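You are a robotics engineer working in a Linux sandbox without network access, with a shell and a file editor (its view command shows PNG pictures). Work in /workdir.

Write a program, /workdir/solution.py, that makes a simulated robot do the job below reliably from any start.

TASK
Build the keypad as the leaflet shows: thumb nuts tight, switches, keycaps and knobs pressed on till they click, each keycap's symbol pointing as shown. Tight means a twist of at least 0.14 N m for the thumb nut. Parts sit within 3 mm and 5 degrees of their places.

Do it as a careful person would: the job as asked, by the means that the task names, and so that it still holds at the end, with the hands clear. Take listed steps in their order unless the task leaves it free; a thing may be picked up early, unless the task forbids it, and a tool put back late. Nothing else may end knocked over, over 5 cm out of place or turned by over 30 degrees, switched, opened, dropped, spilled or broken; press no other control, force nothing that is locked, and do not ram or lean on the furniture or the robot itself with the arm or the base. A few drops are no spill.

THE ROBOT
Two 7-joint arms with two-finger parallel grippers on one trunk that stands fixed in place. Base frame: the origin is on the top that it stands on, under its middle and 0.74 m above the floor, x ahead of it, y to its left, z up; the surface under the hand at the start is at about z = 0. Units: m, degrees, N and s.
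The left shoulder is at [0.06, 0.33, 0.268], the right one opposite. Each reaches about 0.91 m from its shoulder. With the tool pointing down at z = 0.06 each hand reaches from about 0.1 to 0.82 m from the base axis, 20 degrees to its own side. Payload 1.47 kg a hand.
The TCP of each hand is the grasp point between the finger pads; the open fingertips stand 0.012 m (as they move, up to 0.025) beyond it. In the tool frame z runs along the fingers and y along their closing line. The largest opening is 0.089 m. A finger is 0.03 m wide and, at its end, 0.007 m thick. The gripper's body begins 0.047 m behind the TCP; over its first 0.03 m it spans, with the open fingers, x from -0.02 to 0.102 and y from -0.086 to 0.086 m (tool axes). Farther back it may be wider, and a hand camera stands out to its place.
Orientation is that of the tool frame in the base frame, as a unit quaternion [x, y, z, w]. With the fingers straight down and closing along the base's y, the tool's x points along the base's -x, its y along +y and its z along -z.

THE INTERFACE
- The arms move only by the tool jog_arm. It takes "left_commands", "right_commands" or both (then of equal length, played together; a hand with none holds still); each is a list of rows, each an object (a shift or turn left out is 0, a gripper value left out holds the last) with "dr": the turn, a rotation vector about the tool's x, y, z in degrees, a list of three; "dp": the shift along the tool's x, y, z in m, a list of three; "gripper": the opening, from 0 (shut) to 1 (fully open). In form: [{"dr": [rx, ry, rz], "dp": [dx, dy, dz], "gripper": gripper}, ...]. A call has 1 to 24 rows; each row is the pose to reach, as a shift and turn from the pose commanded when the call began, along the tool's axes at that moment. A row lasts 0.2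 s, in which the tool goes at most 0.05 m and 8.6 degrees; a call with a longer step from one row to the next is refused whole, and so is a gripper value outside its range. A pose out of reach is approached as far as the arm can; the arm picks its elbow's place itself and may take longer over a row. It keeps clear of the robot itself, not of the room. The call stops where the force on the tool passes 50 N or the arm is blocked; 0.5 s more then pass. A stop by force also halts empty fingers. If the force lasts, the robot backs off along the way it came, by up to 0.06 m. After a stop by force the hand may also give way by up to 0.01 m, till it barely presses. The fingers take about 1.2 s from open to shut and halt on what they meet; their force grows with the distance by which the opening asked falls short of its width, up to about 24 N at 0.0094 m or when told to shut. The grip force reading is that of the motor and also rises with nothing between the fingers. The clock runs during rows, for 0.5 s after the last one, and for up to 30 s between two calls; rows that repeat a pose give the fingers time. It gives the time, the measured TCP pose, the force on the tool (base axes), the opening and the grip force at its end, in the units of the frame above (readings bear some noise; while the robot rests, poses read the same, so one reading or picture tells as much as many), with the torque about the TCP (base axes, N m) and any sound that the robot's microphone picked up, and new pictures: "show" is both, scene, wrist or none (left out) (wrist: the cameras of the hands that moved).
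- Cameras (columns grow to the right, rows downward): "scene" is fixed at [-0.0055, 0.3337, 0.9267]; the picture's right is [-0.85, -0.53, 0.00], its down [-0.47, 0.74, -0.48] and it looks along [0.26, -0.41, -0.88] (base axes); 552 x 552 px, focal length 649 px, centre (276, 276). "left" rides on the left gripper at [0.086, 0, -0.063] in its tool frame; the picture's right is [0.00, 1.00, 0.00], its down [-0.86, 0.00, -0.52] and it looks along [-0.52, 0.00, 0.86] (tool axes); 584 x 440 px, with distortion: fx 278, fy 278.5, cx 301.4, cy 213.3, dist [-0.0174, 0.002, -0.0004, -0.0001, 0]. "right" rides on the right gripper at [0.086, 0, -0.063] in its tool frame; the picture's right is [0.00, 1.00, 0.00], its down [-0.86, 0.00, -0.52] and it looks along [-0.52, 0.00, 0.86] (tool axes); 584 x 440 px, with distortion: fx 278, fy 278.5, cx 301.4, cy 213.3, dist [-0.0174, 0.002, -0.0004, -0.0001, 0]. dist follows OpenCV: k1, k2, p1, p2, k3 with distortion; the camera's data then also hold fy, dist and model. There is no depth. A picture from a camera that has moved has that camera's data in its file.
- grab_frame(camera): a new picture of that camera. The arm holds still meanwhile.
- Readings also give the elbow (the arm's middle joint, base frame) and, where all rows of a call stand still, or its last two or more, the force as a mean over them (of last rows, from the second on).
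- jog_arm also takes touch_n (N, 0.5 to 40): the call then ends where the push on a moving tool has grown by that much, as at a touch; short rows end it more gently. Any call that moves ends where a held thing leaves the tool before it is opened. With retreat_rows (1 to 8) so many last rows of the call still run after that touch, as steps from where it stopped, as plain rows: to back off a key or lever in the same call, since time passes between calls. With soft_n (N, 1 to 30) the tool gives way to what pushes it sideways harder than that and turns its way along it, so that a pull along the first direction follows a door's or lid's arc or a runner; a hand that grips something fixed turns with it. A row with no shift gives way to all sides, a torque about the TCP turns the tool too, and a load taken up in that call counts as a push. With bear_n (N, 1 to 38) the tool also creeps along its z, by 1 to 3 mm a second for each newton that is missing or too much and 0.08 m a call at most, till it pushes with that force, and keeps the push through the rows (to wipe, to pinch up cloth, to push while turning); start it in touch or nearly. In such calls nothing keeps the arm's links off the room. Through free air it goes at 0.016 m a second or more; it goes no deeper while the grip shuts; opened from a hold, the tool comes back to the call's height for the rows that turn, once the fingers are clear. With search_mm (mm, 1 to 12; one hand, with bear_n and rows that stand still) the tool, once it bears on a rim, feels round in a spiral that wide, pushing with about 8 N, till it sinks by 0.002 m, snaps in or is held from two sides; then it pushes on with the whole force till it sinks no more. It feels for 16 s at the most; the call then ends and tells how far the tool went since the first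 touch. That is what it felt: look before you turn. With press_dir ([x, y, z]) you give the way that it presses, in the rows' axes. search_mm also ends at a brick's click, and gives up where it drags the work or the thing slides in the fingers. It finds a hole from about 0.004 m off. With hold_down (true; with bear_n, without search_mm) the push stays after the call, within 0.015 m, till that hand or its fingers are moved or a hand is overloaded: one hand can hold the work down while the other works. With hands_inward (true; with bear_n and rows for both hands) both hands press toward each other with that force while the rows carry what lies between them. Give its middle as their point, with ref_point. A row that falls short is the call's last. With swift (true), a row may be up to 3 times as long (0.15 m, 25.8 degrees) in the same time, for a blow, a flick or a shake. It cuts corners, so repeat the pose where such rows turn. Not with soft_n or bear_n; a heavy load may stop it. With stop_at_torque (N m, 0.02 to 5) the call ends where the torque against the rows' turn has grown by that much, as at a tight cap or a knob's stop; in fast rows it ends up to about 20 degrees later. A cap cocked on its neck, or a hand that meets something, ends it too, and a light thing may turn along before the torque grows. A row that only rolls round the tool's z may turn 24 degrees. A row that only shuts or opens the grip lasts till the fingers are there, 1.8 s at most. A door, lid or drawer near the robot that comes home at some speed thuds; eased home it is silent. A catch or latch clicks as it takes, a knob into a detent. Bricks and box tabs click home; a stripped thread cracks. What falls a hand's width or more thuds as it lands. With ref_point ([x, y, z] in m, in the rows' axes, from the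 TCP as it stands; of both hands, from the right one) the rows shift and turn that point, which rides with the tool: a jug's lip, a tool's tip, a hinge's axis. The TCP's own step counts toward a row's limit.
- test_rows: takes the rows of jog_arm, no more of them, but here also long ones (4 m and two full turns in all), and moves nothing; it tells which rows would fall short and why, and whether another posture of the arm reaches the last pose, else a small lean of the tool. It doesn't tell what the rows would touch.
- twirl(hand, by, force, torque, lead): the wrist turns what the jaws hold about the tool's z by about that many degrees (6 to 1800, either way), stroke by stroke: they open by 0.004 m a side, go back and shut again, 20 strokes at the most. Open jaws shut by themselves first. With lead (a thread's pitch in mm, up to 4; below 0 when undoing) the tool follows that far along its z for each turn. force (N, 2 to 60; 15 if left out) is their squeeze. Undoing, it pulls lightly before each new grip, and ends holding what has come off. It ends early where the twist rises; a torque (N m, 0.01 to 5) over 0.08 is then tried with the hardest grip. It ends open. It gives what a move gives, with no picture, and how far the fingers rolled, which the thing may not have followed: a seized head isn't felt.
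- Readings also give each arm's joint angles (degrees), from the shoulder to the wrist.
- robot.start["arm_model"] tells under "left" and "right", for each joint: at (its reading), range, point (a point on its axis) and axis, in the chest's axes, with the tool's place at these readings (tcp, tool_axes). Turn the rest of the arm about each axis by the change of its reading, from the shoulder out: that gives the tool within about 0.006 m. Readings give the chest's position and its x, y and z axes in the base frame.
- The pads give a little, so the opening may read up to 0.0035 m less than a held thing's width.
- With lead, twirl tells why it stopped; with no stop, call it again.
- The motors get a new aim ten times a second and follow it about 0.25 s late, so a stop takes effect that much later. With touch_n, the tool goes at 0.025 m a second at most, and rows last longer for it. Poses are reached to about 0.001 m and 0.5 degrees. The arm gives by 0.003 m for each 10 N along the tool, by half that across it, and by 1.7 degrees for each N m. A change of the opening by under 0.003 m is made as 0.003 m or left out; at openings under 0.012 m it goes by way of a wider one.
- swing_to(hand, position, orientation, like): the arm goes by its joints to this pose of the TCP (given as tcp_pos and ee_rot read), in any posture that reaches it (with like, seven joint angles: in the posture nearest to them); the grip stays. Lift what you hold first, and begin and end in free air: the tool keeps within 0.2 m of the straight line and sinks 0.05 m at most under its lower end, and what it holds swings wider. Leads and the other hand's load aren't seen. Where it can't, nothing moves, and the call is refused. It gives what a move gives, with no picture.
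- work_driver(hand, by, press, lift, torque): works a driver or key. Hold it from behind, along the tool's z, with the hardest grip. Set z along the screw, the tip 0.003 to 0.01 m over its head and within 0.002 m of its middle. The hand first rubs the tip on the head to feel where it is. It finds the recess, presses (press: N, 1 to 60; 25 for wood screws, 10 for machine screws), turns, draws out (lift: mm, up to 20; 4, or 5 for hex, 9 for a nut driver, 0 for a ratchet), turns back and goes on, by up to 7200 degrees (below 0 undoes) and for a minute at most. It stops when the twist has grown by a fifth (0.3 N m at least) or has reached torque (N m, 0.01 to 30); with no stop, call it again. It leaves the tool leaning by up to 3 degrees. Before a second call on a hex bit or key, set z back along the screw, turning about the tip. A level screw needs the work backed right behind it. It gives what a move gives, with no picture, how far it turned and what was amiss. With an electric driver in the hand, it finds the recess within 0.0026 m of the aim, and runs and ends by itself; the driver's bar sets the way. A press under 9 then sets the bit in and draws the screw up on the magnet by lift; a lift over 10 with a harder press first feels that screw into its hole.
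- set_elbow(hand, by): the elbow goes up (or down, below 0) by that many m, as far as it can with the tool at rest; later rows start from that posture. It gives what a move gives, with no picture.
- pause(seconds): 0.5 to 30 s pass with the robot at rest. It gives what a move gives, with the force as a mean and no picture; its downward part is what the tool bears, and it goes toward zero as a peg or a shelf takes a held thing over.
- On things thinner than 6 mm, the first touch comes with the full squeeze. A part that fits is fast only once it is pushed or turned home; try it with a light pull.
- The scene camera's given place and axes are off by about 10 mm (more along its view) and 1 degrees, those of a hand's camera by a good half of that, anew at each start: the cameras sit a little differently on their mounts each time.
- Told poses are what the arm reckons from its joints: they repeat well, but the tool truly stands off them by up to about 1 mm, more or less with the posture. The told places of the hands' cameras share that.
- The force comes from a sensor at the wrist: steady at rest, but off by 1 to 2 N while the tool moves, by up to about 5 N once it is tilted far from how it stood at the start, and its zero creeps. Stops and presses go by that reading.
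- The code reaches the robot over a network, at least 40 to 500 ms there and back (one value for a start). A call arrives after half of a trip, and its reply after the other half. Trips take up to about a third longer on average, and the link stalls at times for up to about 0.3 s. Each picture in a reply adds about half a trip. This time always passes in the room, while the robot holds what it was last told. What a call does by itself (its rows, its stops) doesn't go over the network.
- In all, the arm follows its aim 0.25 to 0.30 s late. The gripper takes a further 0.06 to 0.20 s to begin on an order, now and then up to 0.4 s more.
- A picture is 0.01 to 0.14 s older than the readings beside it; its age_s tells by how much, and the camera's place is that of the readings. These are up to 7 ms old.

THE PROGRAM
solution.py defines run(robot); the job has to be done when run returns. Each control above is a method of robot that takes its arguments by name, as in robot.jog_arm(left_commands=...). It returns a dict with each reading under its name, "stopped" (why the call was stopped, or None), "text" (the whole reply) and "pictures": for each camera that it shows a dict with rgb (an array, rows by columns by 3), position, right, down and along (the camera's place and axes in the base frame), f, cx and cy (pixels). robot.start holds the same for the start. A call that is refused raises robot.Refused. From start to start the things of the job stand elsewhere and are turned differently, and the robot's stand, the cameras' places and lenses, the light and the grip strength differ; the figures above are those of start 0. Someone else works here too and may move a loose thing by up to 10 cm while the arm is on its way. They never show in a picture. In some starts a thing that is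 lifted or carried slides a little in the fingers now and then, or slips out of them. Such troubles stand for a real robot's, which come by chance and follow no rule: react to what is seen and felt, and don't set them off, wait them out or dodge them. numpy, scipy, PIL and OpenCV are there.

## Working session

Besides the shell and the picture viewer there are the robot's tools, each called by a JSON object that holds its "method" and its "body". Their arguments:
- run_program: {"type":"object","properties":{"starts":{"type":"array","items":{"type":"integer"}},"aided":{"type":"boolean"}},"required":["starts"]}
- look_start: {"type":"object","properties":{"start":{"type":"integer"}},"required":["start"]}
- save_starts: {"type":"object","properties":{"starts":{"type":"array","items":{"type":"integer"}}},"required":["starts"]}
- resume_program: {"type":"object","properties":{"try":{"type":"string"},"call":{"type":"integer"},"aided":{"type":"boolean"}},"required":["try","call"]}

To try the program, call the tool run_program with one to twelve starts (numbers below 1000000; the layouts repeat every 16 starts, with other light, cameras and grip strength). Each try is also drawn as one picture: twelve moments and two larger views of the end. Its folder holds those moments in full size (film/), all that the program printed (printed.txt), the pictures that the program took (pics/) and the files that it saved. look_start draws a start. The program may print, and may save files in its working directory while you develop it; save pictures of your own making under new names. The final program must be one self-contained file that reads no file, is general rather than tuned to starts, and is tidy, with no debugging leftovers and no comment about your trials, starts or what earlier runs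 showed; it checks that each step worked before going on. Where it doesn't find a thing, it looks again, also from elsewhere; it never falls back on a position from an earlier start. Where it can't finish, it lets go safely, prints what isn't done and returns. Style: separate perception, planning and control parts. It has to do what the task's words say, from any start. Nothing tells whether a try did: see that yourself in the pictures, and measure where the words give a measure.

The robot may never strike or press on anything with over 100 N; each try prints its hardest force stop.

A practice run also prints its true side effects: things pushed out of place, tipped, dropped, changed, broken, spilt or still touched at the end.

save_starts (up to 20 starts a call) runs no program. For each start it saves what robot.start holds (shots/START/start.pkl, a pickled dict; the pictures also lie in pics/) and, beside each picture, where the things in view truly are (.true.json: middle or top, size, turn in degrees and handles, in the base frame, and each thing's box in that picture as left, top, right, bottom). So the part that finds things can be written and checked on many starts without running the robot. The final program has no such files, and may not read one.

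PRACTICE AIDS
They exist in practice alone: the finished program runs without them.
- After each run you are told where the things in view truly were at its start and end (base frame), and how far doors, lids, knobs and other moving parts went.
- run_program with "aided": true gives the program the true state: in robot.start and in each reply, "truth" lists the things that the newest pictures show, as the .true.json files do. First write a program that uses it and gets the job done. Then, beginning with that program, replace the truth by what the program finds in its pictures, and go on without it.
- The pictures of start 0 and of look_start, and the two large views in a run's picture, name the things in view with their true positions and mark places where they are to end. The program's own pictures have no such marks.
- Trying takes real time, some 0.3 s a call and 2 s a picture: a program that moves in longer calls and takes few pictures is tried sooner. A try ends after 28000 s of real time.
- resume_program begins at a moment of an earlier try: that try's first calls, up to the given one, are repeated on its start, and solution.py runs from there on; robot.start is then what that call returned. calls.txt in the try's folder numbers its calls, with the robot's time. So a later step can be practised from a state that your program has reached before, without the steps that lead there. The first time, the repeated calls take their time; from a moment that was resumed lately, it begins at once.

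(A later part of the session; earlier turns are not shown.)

```bash
cd /workdir && cat src/d_detection.py
```

```text
# ==========================================================================
# Perception: finding the parts on the table
# ==========================================================================

CELL = 0.0015
MAP_X, MAP_Y = np.arange(-0.12, 0.62, CELL), np.arange(-0.55, 0.55, CELL)
MAP_POINTS = np.stack(np.meshgrid(MAP_X, MAP_Y), -1)
MAP_SIZE = MAP_POINTS.shape[:2]


def to_cells(points):
    return (points[..., :2] - MAP_POINTS[0, 0]) / CELL


def to_tints(rgb):
    logs = np.log(rgb + 3)
    return np.stack([logs[..., 0] - logs[..., 1], logs[..., 2] - logs[..., 1], logs.mean(-1)], -1)


def likeness(tints, name):
    """From 0 to 1, how much the tints are like the colour of that name."""
    tint = np.float32(TINTS[name])
    vivid = np.hypot(*tint[:2])
    spread = np.float32([0.08 + 0.12 * vivid, 0.08 + 0.14 * vivid, min(0.17 + vivid, 0.5)])
    offset = tints - tint
    if vivid < 0.1:
        offset[..., 2] *= np.where(offset[..., 2] * tint[2] > 0, 0.3, 1)
    return np.exp(-0.5 * np.sum((offset / spread) ** 2, -1))


def find_grey(views):
    """The mat's tint in one camera: the commonest nearly neutral colour ahead of the robot."""
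    points = np.array(list(itertools.product(np.arange(0.1, 0.42, 0.008),
                                             np.arange(-0.3, 0.3, 0.008), [0])))
    tints = np.vstack([to_tints(sample(view.rgb, view.project(points[view.sees(points)])))
                       for view in views])
    grey = np.zeros(3)
    for radius in (0.25, 0.18, 0.12, 0.08, 0.08):
        grey = np.median(tints[np.linalg.norm(tints[:, :2] - grey[:2], axis=1) < radius], 0)
    return grey


def tint_picture(view):
    """A picture's tints against the mat, with its exposure levelled by the bare table."""
    if view.tints is None:
        tints = to_tints(cv2.GaussianBlur(view.rgb, (0, 0), 0.8)) - np.float32(view.lens.grey)
        few = tints[::6, ::6][view.clear_pixels()[::6, ::6] > 0]
        table = np.maximum(*(likeness(few * (1, 1, 0.25), name) for name in ("mat", "wood"))) > 0.5
        tints[..., 2] -= np.median(few[table, 2]) if table.sum() > 300 else 0
        view.tints = tints
    return view.tints


def fuse(views, z, blockers, measure):
    """Lays the views on the map at a height; gives the mean of a measure and where it is known.

    The measure takes a view and the pixel of each cell, and returns a stack of maps.
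    """
    points = np.dstack([MAP_POINTS[::4, ::4], np.full(MAP_POINTS[::4, ::4].shape[:2], z)])
    coarse = np.float32(to_cells(MAP_POINTS) / 4)
    total, mean = np.zeros(MAP_SIZE, np.float32), 0
    for view in views:
        steepness = (view.eye[2] - z) / np.linalg.norm(points - view.eye, axis=-1)
        layers = np.dstack([view.project(points), np.where(steepness > 0.5, steepness ** 3, 0)])
        layers = cv2.remap(np.float32(layers), coarse, None, cv2.INTER_LINEAR, None,
                           cv2.BORDER_REPLICATE)
        pixels = np.ascontiguousarray(layers[..., :2])
        weight = layers[..., 2] * cv2.remap(view.clear_pixels(blockers), pixels, None,
                                            cv2.INTER_NEAREST)
        mean, total = mean + weight[..., None] * measure(view, pixels), total + weight
    return mean / (total[..., None] + 0.05), total > 0


def colour_measure(*names):
    def measure(view, pixels):
        tints = tint_picture(view)[::2, ::2]
        return np.dstack([cv2.remap(likeness(tints, name), pixels / 2, None, cv2.INTER_LINEAR)
                          for name in names])
    return measure


def edge_measure(view, pixels):
    flat = cv2.remap(view.lifted, pixels, None, cv2.INTER_LINEAR)
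    return direction_field(*gradients(flat, 0.5), 2 * View.EDGE_FLOOR)


def kernel_offsets(reach):
    count = int(reach / CELL) + 1
    return np.stack(np.mgrid[-count:count + 1, -count:count + 1][::-1], -1) * CELL


def correlate(image, kernel):
    return cv2.filter2D(np.ascontiguousarray(image), -1, kernel, borderType=cv2.BORDER_CONSTANT)


def patch_score(colour_map, size, yaw):
    """How well the colour fills a rectangle at each cell, and stays out of its border."""
    offsets = kernel_offsets(np.hypot(*size[:2]) / 2 + 0.012) @ turn("z", yaw)[:2, :2]
    outside = np.max(np.abs(offsets) - np.array(size[:2]) / 2, -1)
    inner, border = outside < -1.5 * MM, (outside > 3 * MM) & (outside < 9 * MM)
    return correlate(colour_map, inner / inner.sum() - 1.2 * border / border.sum())


def rim_score(edge_map, radius, yaw):
    """How well edges run round each cell in a circle (yaw None) or a square."""
    offsets = kernel_offsets(1.5 * radius + 0.003)
    angle, distance = np.arctan2(offsets[..., 1], offsets[..., 0]), np.linalg.norm(offsets, axis=-1)
    normal = angle if yaw is None else angle - wrap(angle - np.radians(yaw), np.pi / 2)
    near = np.exp(-0.5 * ((distance * np.cos(angle - normal) - radius) / MM) ** 2)
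    halves = []
    for start in np.radians(range(0, 360, 90)) + np.radians(yaw or 0):
        half = near * (np.cos(angle - start) > 0)
        halves.append(correlate(edge_map[..., 0], half * np.cos(2 * normal) / half.sum())
                      + correlate(edge_map[..., 1], half * np.sin(2 * normal) / half.sum()))
    return np.min(halves, 0)


def peaks(scores, spacing, count, least):
    """The highest, well parted cells of a stack of maps, as (score, x, y, index of the map)."""
    best, found = np.max(scores, 0), []
    while len(found) < count and best.max() > least:
        row, column = np.unravel_index(best.argmax(), best.shape)
        index = np.argmax([score[row, column] for score in scores])
        found.append((best[row, column], MAP_X[column], MAP_Y[row], index))
        cv2.circle(best, (int(column), int(row)), int(spacing / CELL), 0, -1)
    return found


def best_views(views, shape, pose, count):
    """The views that show the most of a shape, and the largest."""
    corners = transform(pose, shape.corners[::3])
    merits = [view.sees(corners).mean() ** 2 / np.linalg.norm(view.eye - pose[:3, 3]) ** 2
              for view in views]
    return [views[i] for i in np.argsort(merits)[::-1][:count] if merits[i] > 0.15 * max(merits)]


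def silhouette(view, name):
    """A view that shows nothing but where one colour lies."""
    mask = 255 * np.minimum(3 * likeness(tint_picture(view), name), 1)
    return View(dict(view.picture, rgb=mask[..., None].repeat(3, 2)), view.lens, view.tool,
                view.opening)


def stripe_side(pose, views):
    """The case's pose, turned so that the orange stripe is on its front."""
    def redness(side):
        points = transform(side, np.array(list(itertools.product(
            np.arange(-60, 61, 8), [-31], np.arange(3, 18, 1.0)))) * MM)
        values = []
        for view in views:
            if transform(invert(side), view.eye)[1] < -0.06 and view.sees(points).mean() > 0.5:
                tints = sample(tint_picture(view), view.project(points)).reshape(-1, 15, 3)
                values.append(np.median(tints[..., 0], 0).max() - TINTS["case"][0])
        return max(values, default=0.3)
    return max((pose, pose @ turn("z", 180)), key=redness)


def find_large(kind, views, blockers=(), believable=lambda pose: True):
    """The best match for a large part, lying flat or not, as (support, pose)."""
    shape, fits, yaws = SHAPES[kind], [(0.0, None)], np.arange(0, 180, 5)
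    slab = Shape(4)
    slab.body(rectangle(*shape.size[:2] / 2 / MM), 0, 2, foot=0, sides=0)
    colour_map = fuse(views, 0.014, blockers, colour_measure(kind))[0][..., 0]
    scores = [patch_score(colour_map, shape.size, yaw) for yaw in yaws]
    for _, x, y, index in peaks(scores, max(0.4 * shape.size[0], 0.05), 7, 0.1):
        flat = flat_pose(x, y, 0, yaws[index])
        near = best_views(views, shape, flat, 6)
        guesses = [(flat, play(z=0.3), 0.08)]
        if kind != "case":
            raised = refine(slab, flat @ shift(z=0.012), [silhouette(view, kind) for view in near],
                            play(z=20, tilt=20), (14, 12, 10, 8, 6, 4, 3), blockers)
            raised = raised @ shift(z=0.002 - shape.solids[0].high[0, 2])
            guesses += [(flat_pose(*raised[:3, 3], yaw_of(raised)), play(z=5), 0.05),
                        (raised, play(z=5, tilt=5), 0)]
        for (pose, freedom, bonus), flip in itertools.product(guesses, (0, 180)):
            pose = refine(shape, pose @ turn("z", flip), near, freedom, (6, 5, 4, 3, 2, 1.5, 1.5),
                          blockers)
            if believable(pose @ shape.middle):
                fits.append((support(shape, pose, near, blockers) * (1 + bonus), pose))
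        if max(fit[0] for fit in fits) > 0.65:
            break
    return max(fits, key=lambda fit: fit[0])


def fit_upright(kind, guess, views, reach, blockers=()):
    """Fits a small part that stands upright within reach (mm) of a guess: (support, pose)."""
    shape = SHAPES["cap" if kind in CAP_COLOURS else kind]
    guesses = [search(shape, guess @ turn("z", yaw), views, grid(reach, 1), 1.0, blockers)[0]
               for yaw in ([0] if kind in ROUND else range(-45, 45, 15))]
    pose = refine(shape, max(guesses, key=lambda guess: guess[0])[1], views,
                  play(5, 1, 0, 0 if kind in ROUND else 20), (2, 1.5, 1.5), blockers)
    turned = [pose @ turn("z", yaw) for yaw in (range(0, 360, 90) if kind in CAP_COLOURS else [0])]
    return max(((support(SHAPES[kind], pose, views, blockers), pose) for pose in turned),
               key=lambda fit: fit[0])


def rim_scores(edge_map):
    """For each kind of small part, its rim's score maps and the yaws that they stand for."""
    yaws = range(0, 90, 15)
    caps = [rim_score(edge_map, 0.008, yaw) for yaw in yaws], yaws
    return {"nut": ([rim_score(edge_map, 0.0106, None)], [0]),
            "knob": ([rim_score(edge_map, 0.0097, None)], [0]),
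            "switch": ([rim_score(edge_map, 0.007, yaw) for yaw in yaws], yaws),
            **{colour: caps for colour in CAP_COLOURS}}


def find_small(views, blockers):
    """The small parts that stand upright on the table, as (kind, pose)."""
    colours = fuse(views, 0.010, blockers, colour_measure(*SMALL))[0]
    rims = rim_scores(fuse(views, 0.0115, blockers, edge_measure)[0])
    fits = []
    for layer, kind in enumerate(SMALL):
        colour = np.sqrt(cv2.GaussianBlur(colours[..., layer], (0, 0), 2.5))
        scores, yaws = rims[kind]
        for score, x, y, index in peaks([rim * colour for rim in scores], 0.012,
                                        2 + 2 * COUNTS[kind], 0.06):
            guess = flat_pose(x, y, 0, yaws[index])
            near = best_views(views, SHAPES[kind], guess, 4)
            quality, pose = fit_upright(kind, guess, near, 2, blockers)
            if quality > 0.42:
                fits.append((quality ** 2 * np.sqrt(score), kind, pose))
    found = []
    for _, kind, pose in sorted(fits, key=lambda fit: -fit[0]):
        room = sum(other == kind for other, _ in found) < COUNTS[kind]
        if room and all(gap(pose, other) > 0.013 for _, other in found):
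            found.append((kind, pose))
    return found


def fit_tumbled(kind, middle, views, reach, blockers=()):
    """Fits a small part that lies any way up with its middle near a point: (support, pose)."""
    shape = SHAPES["cap" if kind in CAP_COLOURS else kind]
    guesses = []
    for tilt in RESTING_TILTS.get(kind, RESTING_TILTS["cap"]):
        level = tilt in (0, 180)
        for yaw in range(0, 360 if not level else 1 if kind in ROUND else 90, 15):
            pose = flat_pose(*middle, yaw) @ turn("x", tilt) @ invert(shape.middle)
            guesses += search(shape, pose, views, grid(reach, reach / 3, reach), 1.5, blockers)
    fits = []
    for _, pose in sorted(guesses, key=lambda guess: -guess[0])[:12]:
        pose = refine(shape, pose, views, play(5, 5, 10, 15), (4, 3, 2, 1.5, 1.5), blockers)
        fits.append((support(shape, pose, views, blockers), pose))
    return max(fits, key=lambda fit: fit[0])


def find_fallen(kind, views, blockers, avoid):
    """Places where a small part may lie in any way and on anything, the likeliest first."""
    fits = []
    for z in (0.009, 0.022, 0.035, 0.046):
        colour = fuse(views, z, blockers if z < 0.02 else (), colour_measure(kind))[0][..., 0]
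        rims = rim_scores(fuse(views, z + 0.003, (), edge_measure)[0])
        rim = np.max([score for name in ("nut", "knob", "switch") for score in rims[name][0]], 0)
        score = patch_score(colour, (0.016, 0.016), 0) * np.maximum(rim, 0)
        for point in avoid:
            score[np.linalg.norm(MAP_POINTS - point[:2], axis=-1) < 0.012] = 0
        fits += [(merit, np.array([x, y, z])) for merit, x, y, _ in peaks([score], 0.02, 5, 0.01)]
    found = []
    for _, middle in sorted(fits, key=lambda fit: -fit[0])[:8]:
        near = best_views(views, SHAPES[kind], shift(*middle), 3)
        found.append(fit_tumbled(kind, middle, near, 4.5, blockers))
    return sorted(found, key=lambda fit: -fit[0])


def table_measure(view, pixels):
    """Where a view shows the mat or bare wood, and where the mat alone."""
    tints, wood = tint_picture(view), np.float32(TINTS["wood"][:2])
    woodiness = np.clip(tints[..., :2] @ wood / (wood @ wood), 0, 1.15)
    table = ((np.linalg.norm(tints[..., :2] - woodiness[..., None] * wood, axis=-1) < 0.12)
             & (tints[..., 2] > -0.6) & (tints[..., 2] < 0.25 + 0.5 * woodiness))
    printed = cv2.morphologyEx(tints[..., 2], cv2.MORPH_BLACKHAT, np.ones((9, 9))) > 0.18
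    table &= (cv2.dilate(np.uint8(printed), np.ones((13, 13))) == 0) | (woodiness > 0.6)
    return cv2.remap(np.float32(np.dstack([table, table & (woodiness < 0.25)])), pixels, None,
                     cv2.INTER_LINEAR)


def disc(diameter):
    return cv2.getStructuringElement(cv2.MORPH_ELLIPSE, (int(diameter / CELL) | 1,) * 2)


def footprint(solid, pose):
    return cv2.convexHull(np.int32(np.round(to_cells(transform(pose, solid.corners)))))


def find_clutter(views, blockers):
    """A map of how high unknown things may stand: no steeper than a heap on what they cover."""
    shares = fuse(views, 0, blockers, table_measure)[0]
    mat = cv2.morphologyEx(np.uint8(shares[..., 1] > 0.5), cv2.MORPH_OPEN, disc(0.012))
    on_mat = cv2.morphologyEx(mat, cv2.MORPH_CLOSE, disc(0.04)) > 0
    covered = np.zeros(MAP_SIZE, np.uint8)
    for solid, pose in blockers:
        cv2.fillConvexPoly(covered, footprint(solid, pose), 1)
    bare = (np.where(on_mat, shares[..., 1], shares[..., 0]) > 0.55) | cv2.dilate(covered, disc(0.025))
    bare = cv2.morphologyEx(bare, cv2.MORPH_CLOSE, disc(0.008))
    bare = cv2.morphologyEx(bare, cv2.MORPH_OPEN, disc(0.02))
    _, labels, sizes, _ = cv2.connectedComponentsWithStats(bare)
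    clutter = np.uint8(labels != 1 + sizes[1:, cv2.CC_STAT_AREA].argmax())
    depth = cv2.distanceTransform(clutter, cv2.DIST_L2, 5) * CELL
    return clutter * np.minimum(0.008 + 1.8 * depth, 0.25)
```

```bash
cd /workdir && cat src/d_room.py src/f_control.py
```

```text
# ==========================================================================
# Perception: what lies where
# ==========================================================================

@dataclass(eq=False)
class Part:
    kind: str
    pose: np.ndarray

    @property
    def shape(self):
        return SHAPES[self.kind]

    @property
    def corners(self):
        return transform(self.pose, self.shape.corners)

    @property
    def middle(self):
        return self.pose @ self.shape.middle

    @property
    def toppled(self):
        return self.pose[2, 2] < np.cos(np.radians(45 if self.kind in LARGE else 20))

    @property
    def blockers(self):
        return [(solid, self.pose) for solid in self.shape.solids]

    def look_closer(self, views, blockers):
        """Fits the part afresh in close views; tells whether they show it."""
        if self.kind in LARGE:
            freedom = play(5, 1, 0, 5) if tilt_of(self.pose) < 0.01 else play(5, 3, 3, 5)
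            pose = refine(self.shape, self.pose, views, freedom, (10, 8, 6, 4, 3, 2, 1.5, 1.5),
                          blockers)
        elif tilt_of(self.pose) > 3 or self.toppled:
            pose = fit_tumbled(self.kind, self.middle[:3, 3], views, 3, blockers)[1]
        else:
            pose = fit_upright(self.kind, self.pose, views, 8 if len(views) == 1 else 1, blockers)[1]
        before, now = (support(self.shape, pose, [view], blockers) for view in (views[0], views[-1]))
        seen = now > max(0.36, 0.6 * before)
        if seen:
            self.pose = pose
        return seen


def colour_share(part, views, blockers=()):
    """How much of a part's outline in the views is filled with its colour."""
    top = part.shape.solids[0].high[0, 2] if part.kind in LARGE else part.shape.size[2]
    spread = np.linspace(-0.25, 0.25, 5)
    points = transform(part.pose, np.array(list(itertools.product(spread, spread, (0.5, 0.75))))
                       * (*part.shape.size[:2], top))
    values = np.concatenate([
        likeness(sample(tint_picture(view), view.project(points[view.sees(points, blockers)])),
                 part.kind) for view in views])
    return np.mean(values > 0.1) if len(values) else 0.0


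def see_in_hand(part, held, view, resting):
    """Fits a held part near a pose in the tool's frame: (support, pose in that frame)."""
    if part.kind in WIDE:
        freedom, reaches = play(5, 3, 5, 5), (8, 6, 4, 3, 2, 1.5, 1.5)
    else:
        freedom = play(2, 0 if resting else 0.5, 0 if resting else 1, 3 * (part.kind not in ROUND))
        reaches = (4, 3, 2, 1.5, 1.5)
    pose = refine(part.shape, view.tool @ held, [view], freedom, reaches)
    return support(part.shape, pose, [view]), invert(view.tool) @ pose


def calibrate(views):
    """Finds each camera's mount and colour cast from its views of the fingers and large parts."""
    for own in views.values():
        calibrate_on_fingers(own)
        own[0].lens.grey = find_grey(own)
    parts, every = [], sum(views.values(), [])
    for kind in ("board", "plate", "case", "weight"):
        quality, pose = find_large(kind, every, [b for part in parts for b in part.blockers])
        if quality > 0.36:
            parts.append(Part(kind, pose))
    for own in views.values():
        calibrate_on_parts(own, [(part.shape, part.pose) for part in parts])


class Room:
    """What is known of the table: the keypad so far, the loose parts and the clutter."""

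    def __init__(self):
        self.case, self.keypad, self.fitted = None, case_shape(), []
        self.loose, self.on_site = [], None
        self.clutter = np.zeros(MAP_SIZE, np.float32)
        self.failed_grasps, self.mirages = [], []

    def next_site(self, kind):
        return next((site for site in SITES if site.kind == kind and site not in self.fitted), None)

    def missing(self, kind):
        """How many parts of a kind are neither fitted nor known to lie anywhere."""
        known = self.fitted + self.loose + [part for part in (self.case, self.on_site) if part]
        return COUNTS[kind] - sum(thing.kind == kind for thing in known)

    def believable(self, pose):
        """False for a place where close looks have twice found nothing."""
        return sum(gap(pose, other) < 0.008 for other in self.mirages) < 2

    def take_in(self, site, spin=0.0):
        self.fitted.append(site)
        self.on_site = None
        self.keypad.add(SHAPES[site.kind], site.seat @ turn("z", spin))

    def blockers(self, but=None):
        keypad = [] if self.case is None or but is self.case else self.keypad.solids
        others = [part for part in self.loose + [self.on_site] if part and part is not but]
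        return ([(solid, self.case.pose) for solid in keypad]
                + [blocker for part in others for blocker in part.blockers])

    def blockers_near(self, part):
        middle, reach = part.middle[:3, 3], np.linalg.norm(part.shape.size) / 2 + 0.04
        return [(solid, pose) for solid, pose in self.blockers(part)
                if solid.depth(transform(invert(pose), middle)) > -reach]

    def lying_on(self, part):
        """The loose parts that cover a part, wholly or partly."""
        def cells(body):
            mask = np.zeros(MAP_SIZE, np.uint8)
            return cv2.fillConvexPoly(mask, footprint(body.shape, body.pose), 1) > 0

        def height(body, points):
            if body.kind in SMALL:
                return body.middle[2, 3]
            origin, normal = body.pose[:3, 3], body.pose[:3, 2]
            return origin[2] - (points.mean(0) - origin[:2]) @ normal[:2] / normal[2]

        mine, covers = cells(part), []
        for other in self.loose:
            shared = MAP_POINTS[mine & cells(other)]
            if other is not part and len(shared) > 25 and (height(other, shared)
                                                           > height(part, shared) + 2 * MM):
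                covers.append(other)
        return covers

    def track_keypad(self, views, guess=None, blockers=()):
        """Fits the keypad afresh near where it was; tells whether the views show it."""
        guess = self.case.pose if guess is None else guess
        pose = refine(self.keypad, guess, views, play(5, 1, 0, 2), (8, 6, 4, 3, 2, 1.5, 1.5),
                      blockers, flat_pose(*guess[:2, 3], 0, yaw_of(guess)))
        seen = support(self.keypad, pose, views, blockers) > 0.45
        if seen:
            self.case.pose = pose
        return seen

    def find_keypad(self, views):
        """Finds the keypad again, wherever it has been moved, by the part that lies on top."""
        if self.track_keypad(best_views(views, self.keypad, self.case.pose, 5)):
            return True
        top = next((site.kind for site in (PLATE_SITE, BOARD_SITE) if site in self.fitted), "case")
        pose = find_large(top, views)[1]
        if pose is None:
            return False
        pose = flat_pose(*pose[:2, 3], 0, yaw_of(pose))
        return self.track_keypad(best_views(views, self.keypad, pose, 5), stripe_side(pose, views))

    def inspect(self, site, views):
        """The part that stands in or on a site, if the views show one."""
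        shape, seat, others = SHAPES[site.kind], self.case.pose @ site.seat, []
        if site.kind in LARGE:
            pose = refine(shape, seat, views, play(3, 5, 3, 3), (6, 5, 4, 3, 2, 1.5, 1.5))
        else:
            others = [blocker for other in self.fitted if other != site
                      for blocker in Part(other.kind, self.case.pose @ other.seat).blockers]
            rises = np.outer(np.arange(-1, site.rim - site.z + 1, 0.5), (0, 0, MM))
            pose = refine(shape, search(shape, seat, views, rises, 1.0, others)[0][1], views,
                          play(0.5, 2, 0, 3 * (site.kind not in ROUND)), (2, 1.5, 1.5), others)
        part = Part(site.kind, pose)
        seen = support(shape, pose, views, others) > 0.35 and colour_share(part, views, others) > 0.5
        return part if seen else None

    def add_large(self, kinds, views):
        for kind in filter(self.missing, kinds):
            quality, pose = find_large(kind, views, self.blockers(), self.believable)
            if quality > 0.42 and kind == "case":
                self.case = Part(kind, stripe_side(pose, views))
            elif quality > 0.42:
                self.loose.append(Part(kind, pose))

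    def read(self, views, site):
        """Takes stock of the table from views all over it, while work goes on at a site."""
        self.loose, self.on_site = [], None
        if self.fitted:
            self.find_keypad(views)
        else:
            self.case = None
            self.add_large(("board", "plate", "case"), views)
        if self.case and site:
            near = best_views(views, SHAPES[site.kind], self.case.pose @ site.seat, 4)
            self.on_site = self.inspect(site, near)
        self.add_large(("board", "plate") if self.fitted else ("weight",), views)
        for kind, pose in find_small(views, self.blockers()):
            if self.missing(kind) and self.believable(pose):
                self.loose.append(Part(kind, pose))
        self.clutter = np.float32(find_clutter(views, self.blockers()))

    def find_strays(self, kind, views):
        """Adds the missing parts of a small kind that lie toppled, or on top of something."""
        parts = self.loose + [Part(site.kind, self.case.pose @ site.seat) for site in self.fitted]
        taken = [part.middle[:3, 3] for part in parts + [self.on_site] if part and part.kind in SMALL]
        for quality, pose in find_fallen(kind, views, self.blockers(), taken):
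            part = Part(kind, pose)
            if (quality > 0.4 and self.missing(kind) > 0
                    and all(gap(part.middle, other.middle) > 0.012 for other in self.loose
                            if other.kind in SMALL)
                    and self.believable(part.middle)):
                self.loose.append(part)
        self.clutter = np.float32(find_clutter(views, self.blockers()))


# ==========================================================================
# Control: moving, feeling and looking with one arm
# ==========================================================================

CALL_ROWS = 24
NUT_PITCH = 0.8


class Setback(Exception):
    """A step didn't go as planned; the robot looks the table over and tries again."""


@dataclass
class Load:
    """A part in the fingers: its pose in the tool's frame, and how the camera saw it there."""
    part: Part
    width: float
    held: np.ndarray
    seen: np.ndarray


class Arm:
    """One arm. It keeps track of the commanded pose, from which the robot counts its rows."""

    def __init__(self, robot, hand):
        self.robot, self.hand, self.lens = robot, hand, Lens()
        self.load = None
        self.rest(robot.start)

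    def rest(self, reply):
        """Takes in a reply after which the commanded pose is the measured one."""
        self.reply = reply
        self.aim, self.aim_samples = self.pose, 1

    def reading(self, name):
        return self.reply[f"{self.hand}_{name}"]

    def reports(self, words):
        return words in self.reply["text"]

    @property
    def pose(self):
        return make_pose(Rotation.from_quat(self.reading("ee_rot")).as_matrix(),
                         self.reading("tcp_pos"))

    @property
    def opening(self):
        return self.reading("grip_width")

    @property
    def outline(self):
        """Points all over the hand and what it holds, in the tool's frame."""
        points = hand_points(round(self.opening, 3))
        if self.load is None:
            return points
        corners = transform(self.load.held, self.load.part.shape.corners)
        return np.vstack([points, corners.repeat(2, 0)])

    def rows(self, path, opening=None):
        """Rows for a path; their turns run on past half a turn without a jump."""
        grip = {} if opening is None else {"gripper": float(np.clip(opening / FULL_OPENING, 0, 1))}
        rows, last = [], np.zeros(3)
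        for step in (invert(self.aim) @ pose for pose in path):
            vector = rotation_vector(step)
            options = vector + np.outer((0, -360, 360), unit(vector))
            last = options[np.argmin(np.linalg.norm(options - last, axis=1))]
            rows.append(dict(dp=step[:3, 3].tolist(), dr=last.tolist(), **grip))
        return {f"{self.hand}_commands": rows}

    def reaches(self, path):
        picks = np.unique(np.linspace(len(path) - 1, 0, CALL_ROWS).round().astype(int))
        try:
            reply = self.robot.test_rows(**self.rows([path[i] for i in picks]))
        except self.robot.Refused:
            return False
        return "every row is in reach" in reply["text"]

    def follow(self, path, opening=None, **options):
        """Runs along a path; tells whether its end was reached without a stop."""
        for first in range(0, len(path), CALL_ROWS):
            stretch = path[first:first + CALL_ROWS]
            self.reply = self.robot.jog_arm(**self.rows(stretch, opening), **options)
            error = invert(stretch[-1]) @ self.pose
            arrived = not self.reply["stopped"] and np.linalg.norm(error[:3, 3]) < 4 * MM
            if arrived and "bear_n" not in options:
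                self.aim_samples = min(self.aim_samples + 1, 8)
                error = np.r_[error[:3, 3], np.radians(rotation_vector(error))]
                self.aim = stretch[-1] @ small_pose(error / self.aim_samples)
            else:
                self.rest(self.reply)
            if self.load and self.opening < 0.5 * self.load.width:
                kind, self.load = self.load.part.kind, None
                raise Setback(f"the {kind} slipped out of the fingers")
            if not arrived:
                return False
        return True

    def move(self, target):
        if not self.follow(straight_path(self.aim, target)):
            raise Setback("the arm was stopped on a short move")

    def rise(self, height=HOVER):
        self.follow(straight_path(self.aim, shift(z=height) @ self.aim))

    def creep(self, targets, force):
        """Goes slowly through poses, as the readings will tell them; tells whether it touched."""
        stops = [self.aim] + [self.aim @ invert(self.pose) @ target for target in targets]
        return not self.follow([pose for start, end in zip(stops, stops[1:])
                                for pose in straight_path(start, end, 0.003)], touch_n=force)

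    def route(self, start, end, obstacles, before=()):
        """The safest way between two poses that the arm can follow after a path, or None."""
        ways = routes(self.hand, start, end, self.outline, obstacles)[:4]
        return next((way for way in ways if self.reaches([*before, *way])), None)

    def fly(self, ends, obstacles):
        """Goes through free air to the first of the poses that is in reach."""
        for end in ends:
            way = self.route(self.aim, end, obstacles)
            if way:
                if not self.follow(way):
                    raise Setback("the arm was stopped on its way")
                return end
        raise Setback("a place is out of the arm's reach")

    @property
    def twisted(self):
        """Whether the elbow has wandered so far aside that the joints may run out."""
        joints = self.reading("joint angles")
        return abs(joints[2]) > 70 or abs(joints[4]) > 40

    def swing(self, end):
        """Goes by the joints to an upright pose high in the air, with the elbow straight up."""
        side = 1 if self.hand == "left" else -1
        like = [-side * bearing(self.hand, end)[0], -30, 0, 145, 0, 65,
                side * (wrist_angle(self.hand, end) - 180)]
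        try:
            self.rest(self.robot.swing_to(
                hand=self.hand, position=end[:3, 3].tolist(), like=[float(angle) for angle in like],
                orientation=Rotation.from_matrix(end[:3, :3]).as_quat().tolist()))
        except self.robot.Refused as refusal:
            raise Setback("the arm can't swing clear") from refusal

    def grip(self, opening):
        self.follow([self.aim], opening)

    def release(self, slack=0.008):
        self.load = None
        self.grip(self.opening + slack)

    def press(self, force):
        """Pushes along the fingers with a force; tells whether something clicked."""
        self.follow([self.aim] * 10, bear_n=force)
        return self.reports("snap")

    def twirl(self, degrees, torque):
        """Screws down what lies between the fingers; tells whether the torque was reached."""
        self.load = None
        self.rest(self.robot.twirl(hand=self.hand, by=float(degrees), torque=torque, lead=NUT_PITCH))
        return self.reports("rose to the torque")

    def look(self):
        picture = self.robot.grab_frame(camera=self.hand)["pictures"][self.hand]
        return View(picture, self.lens, self.pose, self.opening)
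```

```bash
cd /workdir && cat src/e_planning.py
```

```text
# ==========================================================================
# Planning: what lies where, and how a hand can get at it
# ==========================================================================

SHOULDERS = {"left": np.array([0.06, 0.33]), "right": np.array([0.06, -0.33])}
ROBOT_FEET = ((SHOULDERS["left"], 0.064), (SHOULDERS["right"], 0.064), (np.zeros(2), 0.045))
FINGERS_DOWN = make_pose(np.diag([-1.0, 1.0, -1.0]))
ROW_SHIFT, ROW_TURN = 0.045, 7.8
HALF_FINGER = 0.015
HOVER = 0.055
FLIP_PITCH = -64


@dataclass(eq=False)
class Grasp:
    """A way to take a part; purpose is "fit", "move" or "flip"."""
    hand: str
    tool: np.ndarray
    width: float
    opening: float
    purpose: str
    cost: float
    spin: float = 0.0


class Obstacles:
    """Height maps of all that a hand has to keep clear of."""

    def __init__(self, room, but=None):
        known = np.zeros(MAP_SIZE, np.float32)
        for solid, pose in room.blockers(but):
            inside = cv2.fillConvexPoly(np.zeros(MAP_SIZE, np.uint8), footprint(solid, pose), 1) > 0
            top = transform(pose, solid.high)
            normal = pose[:3, 2]
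            if normal[2] > 0.8:
                heights = top[0, 2] - (MAP_POINTS[inside] - top[0, :2]) @ normal[:2] / normal[2]
            else:
                heights = transform(pose, solid.corners)[:, 2].max()
            known[inside] = np.maximum(known[inside], heights)
        for middle, radius in ROBOT_FEET:
            distance = np.linalg.norm(MAP_POINTS - middle, axis=-1)
            known[distance < radius] = 0.012
            known[distance < radius - 0.018] = 0.4
        self.maps = np.dstack([cv2.dilate(known, disc(0.003)), cv2.dilate(known, disc(0.009)),
                               np.float32(room.clutter)])
        self.clearance = CELL * cv2.distanceTransform(
            np.uint8((known == 0) & (room.clutter == 0)), cv2.DIST_L2, 5)

    def risk(self, points):
        """0 where the points are clear of everything, 10 and more where they hit a known thing."""
        heights = sample(self.maps, to_cells(points), cv2.INTER_NEAREST)
        depths = np.where(heights > 0, heights - points[..., 2:], 0).reshape(-1, 3)
        hit, close, unsure = np.clip(depths.max(0), 0, None)
        return (10 * (hit > 0) + 20 * np.mean(depths[:, 0] > 0) + 1.2 * (close > 0)
                + 4 * np.tanh(unsure / 0.012) + 20 * np.mean(depths[:, 2] > 0))

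    def hand_risk(self, tool, opening):
        return self.risk(transform(tool, hand_points(round(opening, 3))))


def tool_pose(position, yaw, pitch=0.0):
    """The tool with its fingers down. At yaw 0 they close along y and the camera is at -x;
    a pitch above 0 lowers the camera's side."""
    return flat_pose(*position, yaw) @ turn("y", -pitch) @ FINGERS_DOWN


def heading(tool):
    return np.degrees(np.arctan2(-tool[0, 1], tool[1, 1]))


def bearing(hand, pose):
    """The direction and distance of a pose from a hand's shoulder."""
    x, y = pose[:2, 3] - SHOULDERS[hand]
    return np.degrees(np.arctan2(y, x)), np.hypot(x, y)


def wrist_angle(hand, tool):
    return (heading(tool) - bearing(hand, tool)[0]) % 360


def strain(hand, tool):
    """0 for a pose in the middle of an arm's range, growing toward its limits."""
    distance = bearing(hand, tool)[1]
    forearm = bearing(hand, tool @ shift(z=-0.27))[1]
    outward = np.degrees(np.arcsin(np.clip((distance - forearm) / 0.27, -1, 1)))
    other = bearing(HANDS[hand == "left"], tool)[1]
    return (max(0.21 - forearm, 0) * 60 + max(forearm - 0.45, 0) * 5 + max(forearm - 0.66, 0) * 150
            + max(0.25 - other, 0) * 60 + max(outward - 10 - 90 * max(distance - 0.3, 0), 0) * 0.3
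            + max(abs(wrist_angle(hand, tool) - 175) - 150, 0) * 0.12)


def straight_path(start, end, step=ROW_SHIFT):
    motion = invert(start) @ end
    vector = np.r_[motion[:3, 3], np.radians(rotation_vector(motion))]
    count = int(np.ceil(max(np.linalg.norm(vector[:3]) / step,
                            np.degrees(np.linalg.norm(vector[3:])) / ROW_TURN, 1e-6)))
    return [start @ small_pose(vector * i / count) for i in range(1, count + 1)]


def arc_path(hand, start, end):
    """A way round the shoulder on which the wrist stays within its range."""
    def coordinates(pose):
        lean = rotation_vector(turn("z", -heading(pose)) @ pose @ FINGERS_DOWN)
        return np.r_[bearing(hand, pose), pose[2, 3], wrist_angle(hand, pose), lean]

    def pose_at(direction, distance, z, wrist, *lean):
        angle = np.radians(direction)
        x, y = SHOULDERS[hand] + distance * np.array([np.cos(angle), np.sin(angle)])
        return (flat_pose(x, y, z, direction + wrist)
                @ small_pose(np.r_[0, 0, 0, np.radians(lean)]) @ FINGERS_DOWN)

    first, last = coordinates(start), coordinates(end)
    change = last - first
    length = np.linalg.norm([np.radians(change[0]) * max(first[1], last[1]), *change[1:3]])
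    angle = np.linalg.norm([change[0] + change[3], *change[4:]])
    count = int(np.ceil(max(length / ROW_SHIFT, angle / ROW_TURN, abs(change[3]) / 12, 1e-6)))
    return [pose_at(*(first + change * i / count)) for i in range(1, count + 1)]


def open_air(hand, tool, z):
    """An upright pose with about the same wrist angle, away from the robot and the far side."""
    side = 1 if hand == "right" else -1
    direction = side * np.clip(side * bearing(hand, tool)[0], 30, 60)
    x, y = SHOULDERS[hand] + 0.33 * turn("z", direction)[:2, 0]
    return tool_pose((x, y, z), direction + np.clip(wrist_angle(hand, tool), 30, 330))


def routes(hand, start, end, points, obstacles):
    """Ways through free air for a hand whose outline is the points, the safest first."""
    def raised(pose, floor):
        return shift(z=max(floor - transform(pose, points)[:, 2].min(), 0)) @ pose

    ways = []
    for floor, detour in itertools.product((0.05, 0.09, 0.15), (False, True)):
        stops = [start, raised(start, floor), raised(end, floor), end]
        if detour:
            stops[2:2] = [open_air(hand, stop, stop[2, 3]) for stop in stops[1:3]]
        path = [pose for a, b in zip(stops, stops[1:]) if not np.allclose(a, b, atol=1e-4)
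                for pose in arc_path(hand, a, b)] or [end]
        flight = [pose for pose in path if min(gap(pose, start), gap(pose, end)) > 0.004] or [end]
        cost = max(obstacles.risk(transform(pose, points[::2]) - (0, 0, 0.008))
                   + max(strain(hand, pose) - 3, 0) for pose in flight)
        ways.append((cost + 8 * floor + 0.7 * detour, path))
    return [path for _, path in sorted(ways, key=lambda way: way[0])]


def level_frame(part):
    """A level frame under a small part's middle; if it lies on its side, its top faces -x."""
    up = part.pose[:3, 2]
    on_side = abs(up[2]) < np.cos(np.radians(20))
    yaw = np.degrees(np.arctan2(-up[1], -up[0])) if on_side else yaw_of(part.pose)
    return flat_pose(*part.middle[:2, 3], part.corners[:, 2].min(), yaw), on_side


def pinch(frame, x, y, tip, yaw, pitch, width, middle=0.0, aside=0.0):
    """The tool round the point (x, y, middle) of a frame, its lowest corner at the height tip."""
    sine, cosine = np.sin(np.radians(pitch)), np.cos(np.radians(pitch))
    depth = (middle - tip - HALF_FINGER * abs(sine) + aside * sine) / cosine
    return frame @ tool_pose((x, y, middle), yaw, pitch) @ shift(-aside, 0, depth - tip_reach(width))


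def holds(part):
    """The ways to close the fingers on a part, as (tool, width, purpose, cost)."""
    pitches = (12, -12, 24, -24, 34, -36, -48)
    if part.kind in LARGE:
        for x, y, tip, yaw, width, cost, fits in LARGE_HOLDS[part.kind]:
            for pitch in (0,) + pitches:
                low = tip if pitch == 0 or part.kind != "weight" else 1.5
                tool = pinch(part.pose, x * MM, y * MM, low * MM, yaw, pitch, width * MM,
                             (low + 5) * MM)
                purpose = "fit" if fits and pitch == 0 else "move"
                yield tool, width * MM, purpose, cost + abs(pitch) / 30
        return
    frame, on_side = level_frame(part)
    middle = part.middle[2, 3] - frame[2, 3]
    level = tilt_of(part.pose) < 3
    for yaw in range(0, 360, 30):
        square = yaw % 90 == 0 or (part.kind in ROUND and not on_side)
        width = np.ptp(transform(invert(frame @ turn("z", yaw)), part.corners)[:, 1])
        if square and part.toppled and (yaw == 0 or not on_side):
            for pitch in (10, 0):
                tool = pinch(frame, 0, 0, 1.2 * MM, yaw, pitch, width, middle, -8 * MM)
                yield tool, width, "flip", 1 - pitch / 10
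        if square and level and not part.toppled:
            tip, neck = SMALL_HOLDS.get(part.kind, SMALL_HOLDS["cap"])
            for aside in (0, 5, -5):
                tool = pinch(frame, 0, 0, tip * MM, yaw, 0, neck * MM, middle, aside * MM)
                yield tool, neck * MM, "fit", abs(aside) * 0.3
        for pitch, aside in [(0, 0), (0, 9), (0, -9)] + [(p, np.sign(p) * 8) for p in pitches]:
            tool = pinch(frame, 0, 0, 1.3 * MM, yaw, pitch, width, middle, aside * MM)
            yield tool, width, "move", abs(pitch) / 30 + 0.2 * bool(aside) + 5 * (not square)


def fitting_cost(hand, tool, width, room, obstacles):
    """How awkward a tool pose at the keypad is; the camera should look along the keypad."""
    local = invert(room.case.pose) @ tool
    camera = transform(local, CAMERA_MOUNT[:3, 3])
    return (strain(hand, tool) + obstacles.hand_risk(tool, width + 0.007)
            + 2.5 * abs(np.sin(np.radians(heading(local)))) + 4 * max(abs(camera[0]) - 0.08, 0))


def spins(part, tool):
    """The turns about its own axis with which a part is right at its site."""
    if part.kind in ROUND:
        return [yaw - heading(invert(part.pose) @ tool) for yaw in range(0, 360, 90)]
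    return {"weight": (0, 180), "switch": (0, 90, 180, 270)}.get(part.kind, (0,))


def grasps(part, site, room, obstacles, busy_hand=None):
    """The grasps for a part, the best first; without a site, only those that move it aside."""
    found = []
    for tool, width, purpose, cost in holds(part):
        risk, opening = min(
            (obstacles.hand_risk(tool, opening) + extra, opening) for opening, extra in
            ((min(width + 0.014, FULL_OPENING), 0), (min(width + 0.008, FULL_OPENING), 0.5)))
        cost += risk + sum(3 for failed in room.failed_grasps if gap(failed, tool) < 0.012
                           and np.linalg.norm(rotation_vector(invert(failed) @ tool)) < 8)
        for hand in HANDS:
            grasp = Grasp(hand, tool, width, opening, purpose,
                          cost + strain(hand, tool) + 0.4 * (hand != busy_hand))
            if purpose == "fit" and site is not None:
                for spin in spins(part, tool):
                    goal = room.case.pose @ site.release @ turn("z", spin) @ invert(part.pose) @ tool
                    extra = (fitting_cost(hand, goal, width, room, obstacles)
                             + abs(wrist_angle(hand, goal) - wrist_angle(hand, tool)) / 600)
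                    found.append(replace(grasp, cost=grasp.cost + extra, spin=spin))
            found.append(grasp if purpose == "flip" else
                         replace(grasp, purpose="move", cost=grasp.cost + 4.5))
    return sorted(found, key=lambda grasp: grasp.cost)


def carried_along(tool, old, new):
    """A tool pose that follows a part's middle from an old pose to a new one, and keeps its lean."""
    return (shift(*new[:3, 3]) @ turn("z", yaw_of(new @ invert(old))) @ shift(*-old[:3, 3]) @ tool)


def lookouts(grasp, part, obstacles):
    """Poses over a grasp from which the camera sees the part as steeply as it can."""
    for ahead in (0.07, 0.045, 0.02):
        step = transform(turn("z", heading(grasp.tool)), (ahead, 0, HOVER))
        pose = shift(*step) @ grasp.tool
        _, down, along = transform(invert(pose @ CAMERA_MOUNT), part.middle[:3, 3])
        if (part.kind in SMALL and abs(down) < 0.55 * along
                and obstacles.hand_risk(shift(z=-0.01) @ pose, grasp.opening) < 0.5):
            yield pose
    yield shift(z=HOVER) @ grasp.tool


def workable(case, room):
    """Whether a hand can work, and turn right round, at both ends of a case that stands there."""
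    ends = [case @ shift(x * MM, y * MM) for x, y in STUDS]
    for end in ends:
        ring = transform(end, lift_ring(circle(110), 0))
        if sample(room.clutter, to_cells(ring)).max() > 0.09 or any(
                np.linalg.norm(end[:2, 3] - foot) < 0.12 + radius for foot, radius in ROBOT_FEET):
            return False
    return any(all(0.21 < bearing(hand, end)[1] < 0.66 for end in ends) for hand in HANDS)


def resting_pose(load, yaw, flip):
    """How a held part stands when it first meets the table, with its middle over the origin."""
    part = load.part
    if flip:
        pose = tool_pose((0, 0, 0), yaw, FLIP_PITCH) @ load.held
    elif part.kind in LARGE:
        pose = turn("z", yaw)
    else:
        pose = turn("z", yaw) @ invert(level_frame(part)[0]) @ part.pose
    body = np.vstack([part.shape.corners, transform(invert(load.held), hand_points(load.width))])
    return shift(*-(pose @ part.shape.middle)[:2, 3], -transform(pose, body)[:, 2].min()) @ pose


def resting_places(load, hand, tool, room, flip=False):
    """Tool poses that set a held part down on free table, the best first."""
    part, obstacles, places = load.part, Obstacles(room, load.part), []
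    spots = MAP_POINTS[::8, ::8].reshape(-1, 2)
    distances = np.linalg.norm(spots - SHOULDERS[hand], axis=1)
    spots = spots[(distances > 0.24) & (distances < 0.58) & (spots[:, 0] > 0.17)
                  & (np.abs(spots[:, 1]) < 0.3)]
    patch = np.array(list(itertools.product(*(
        np.linspace(-side / 2, side / 2, int(side / 0.008) + 2) for side in part.shape.size[:2]))))
    for yaw in range(0, 360, 15):
        pose, options = resting_pose(load, yaw, flip), []
        covered = spots[:, None] + patch @ turn("z", -yaw_of(pose))[:2, :2]
        free = sample(obstacles.clearance, to_cells(covered)).min(1)
        costs = (10 * (free < 0.004) - 3 * np.minimum(free / 0.035, 1)
                 + 2 * np.linalg.norm(spots - tool[:2, 3], axis=1))
        for i in np.argsort(costs)[:150 if part.kind == "case" or flip else 12]:
            goal = shift(*spots[i]) @ pose @ invert(load.held)
            wrist = wrist_angle(hand, goal)
            if not (flip and abs(wrist % 180 - 90) > 20
                    or part.kind == "case" and not workable(goal @ load.held, room)):
                options.append((costs[i] + strain(hand, goal) + abs(wrist - wrist_angle(hand, tool)) / 300
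                                + obstacles.hand_risk(goal, load.width + 0.012), goal))
        if options:
            cost, goal = min(options, key=lambda option: option[0])
            site = room.next_site(part.kind)
            if site is not None and not flip and not part.toppled:
                cost += grasps(Part(part.kind, goal @ load.held), site, room, obstacles)[0].cost
            places.append((cost, goal))
    return [goal for _, goal in sorted(places, key=lambda place: place[0])]
```

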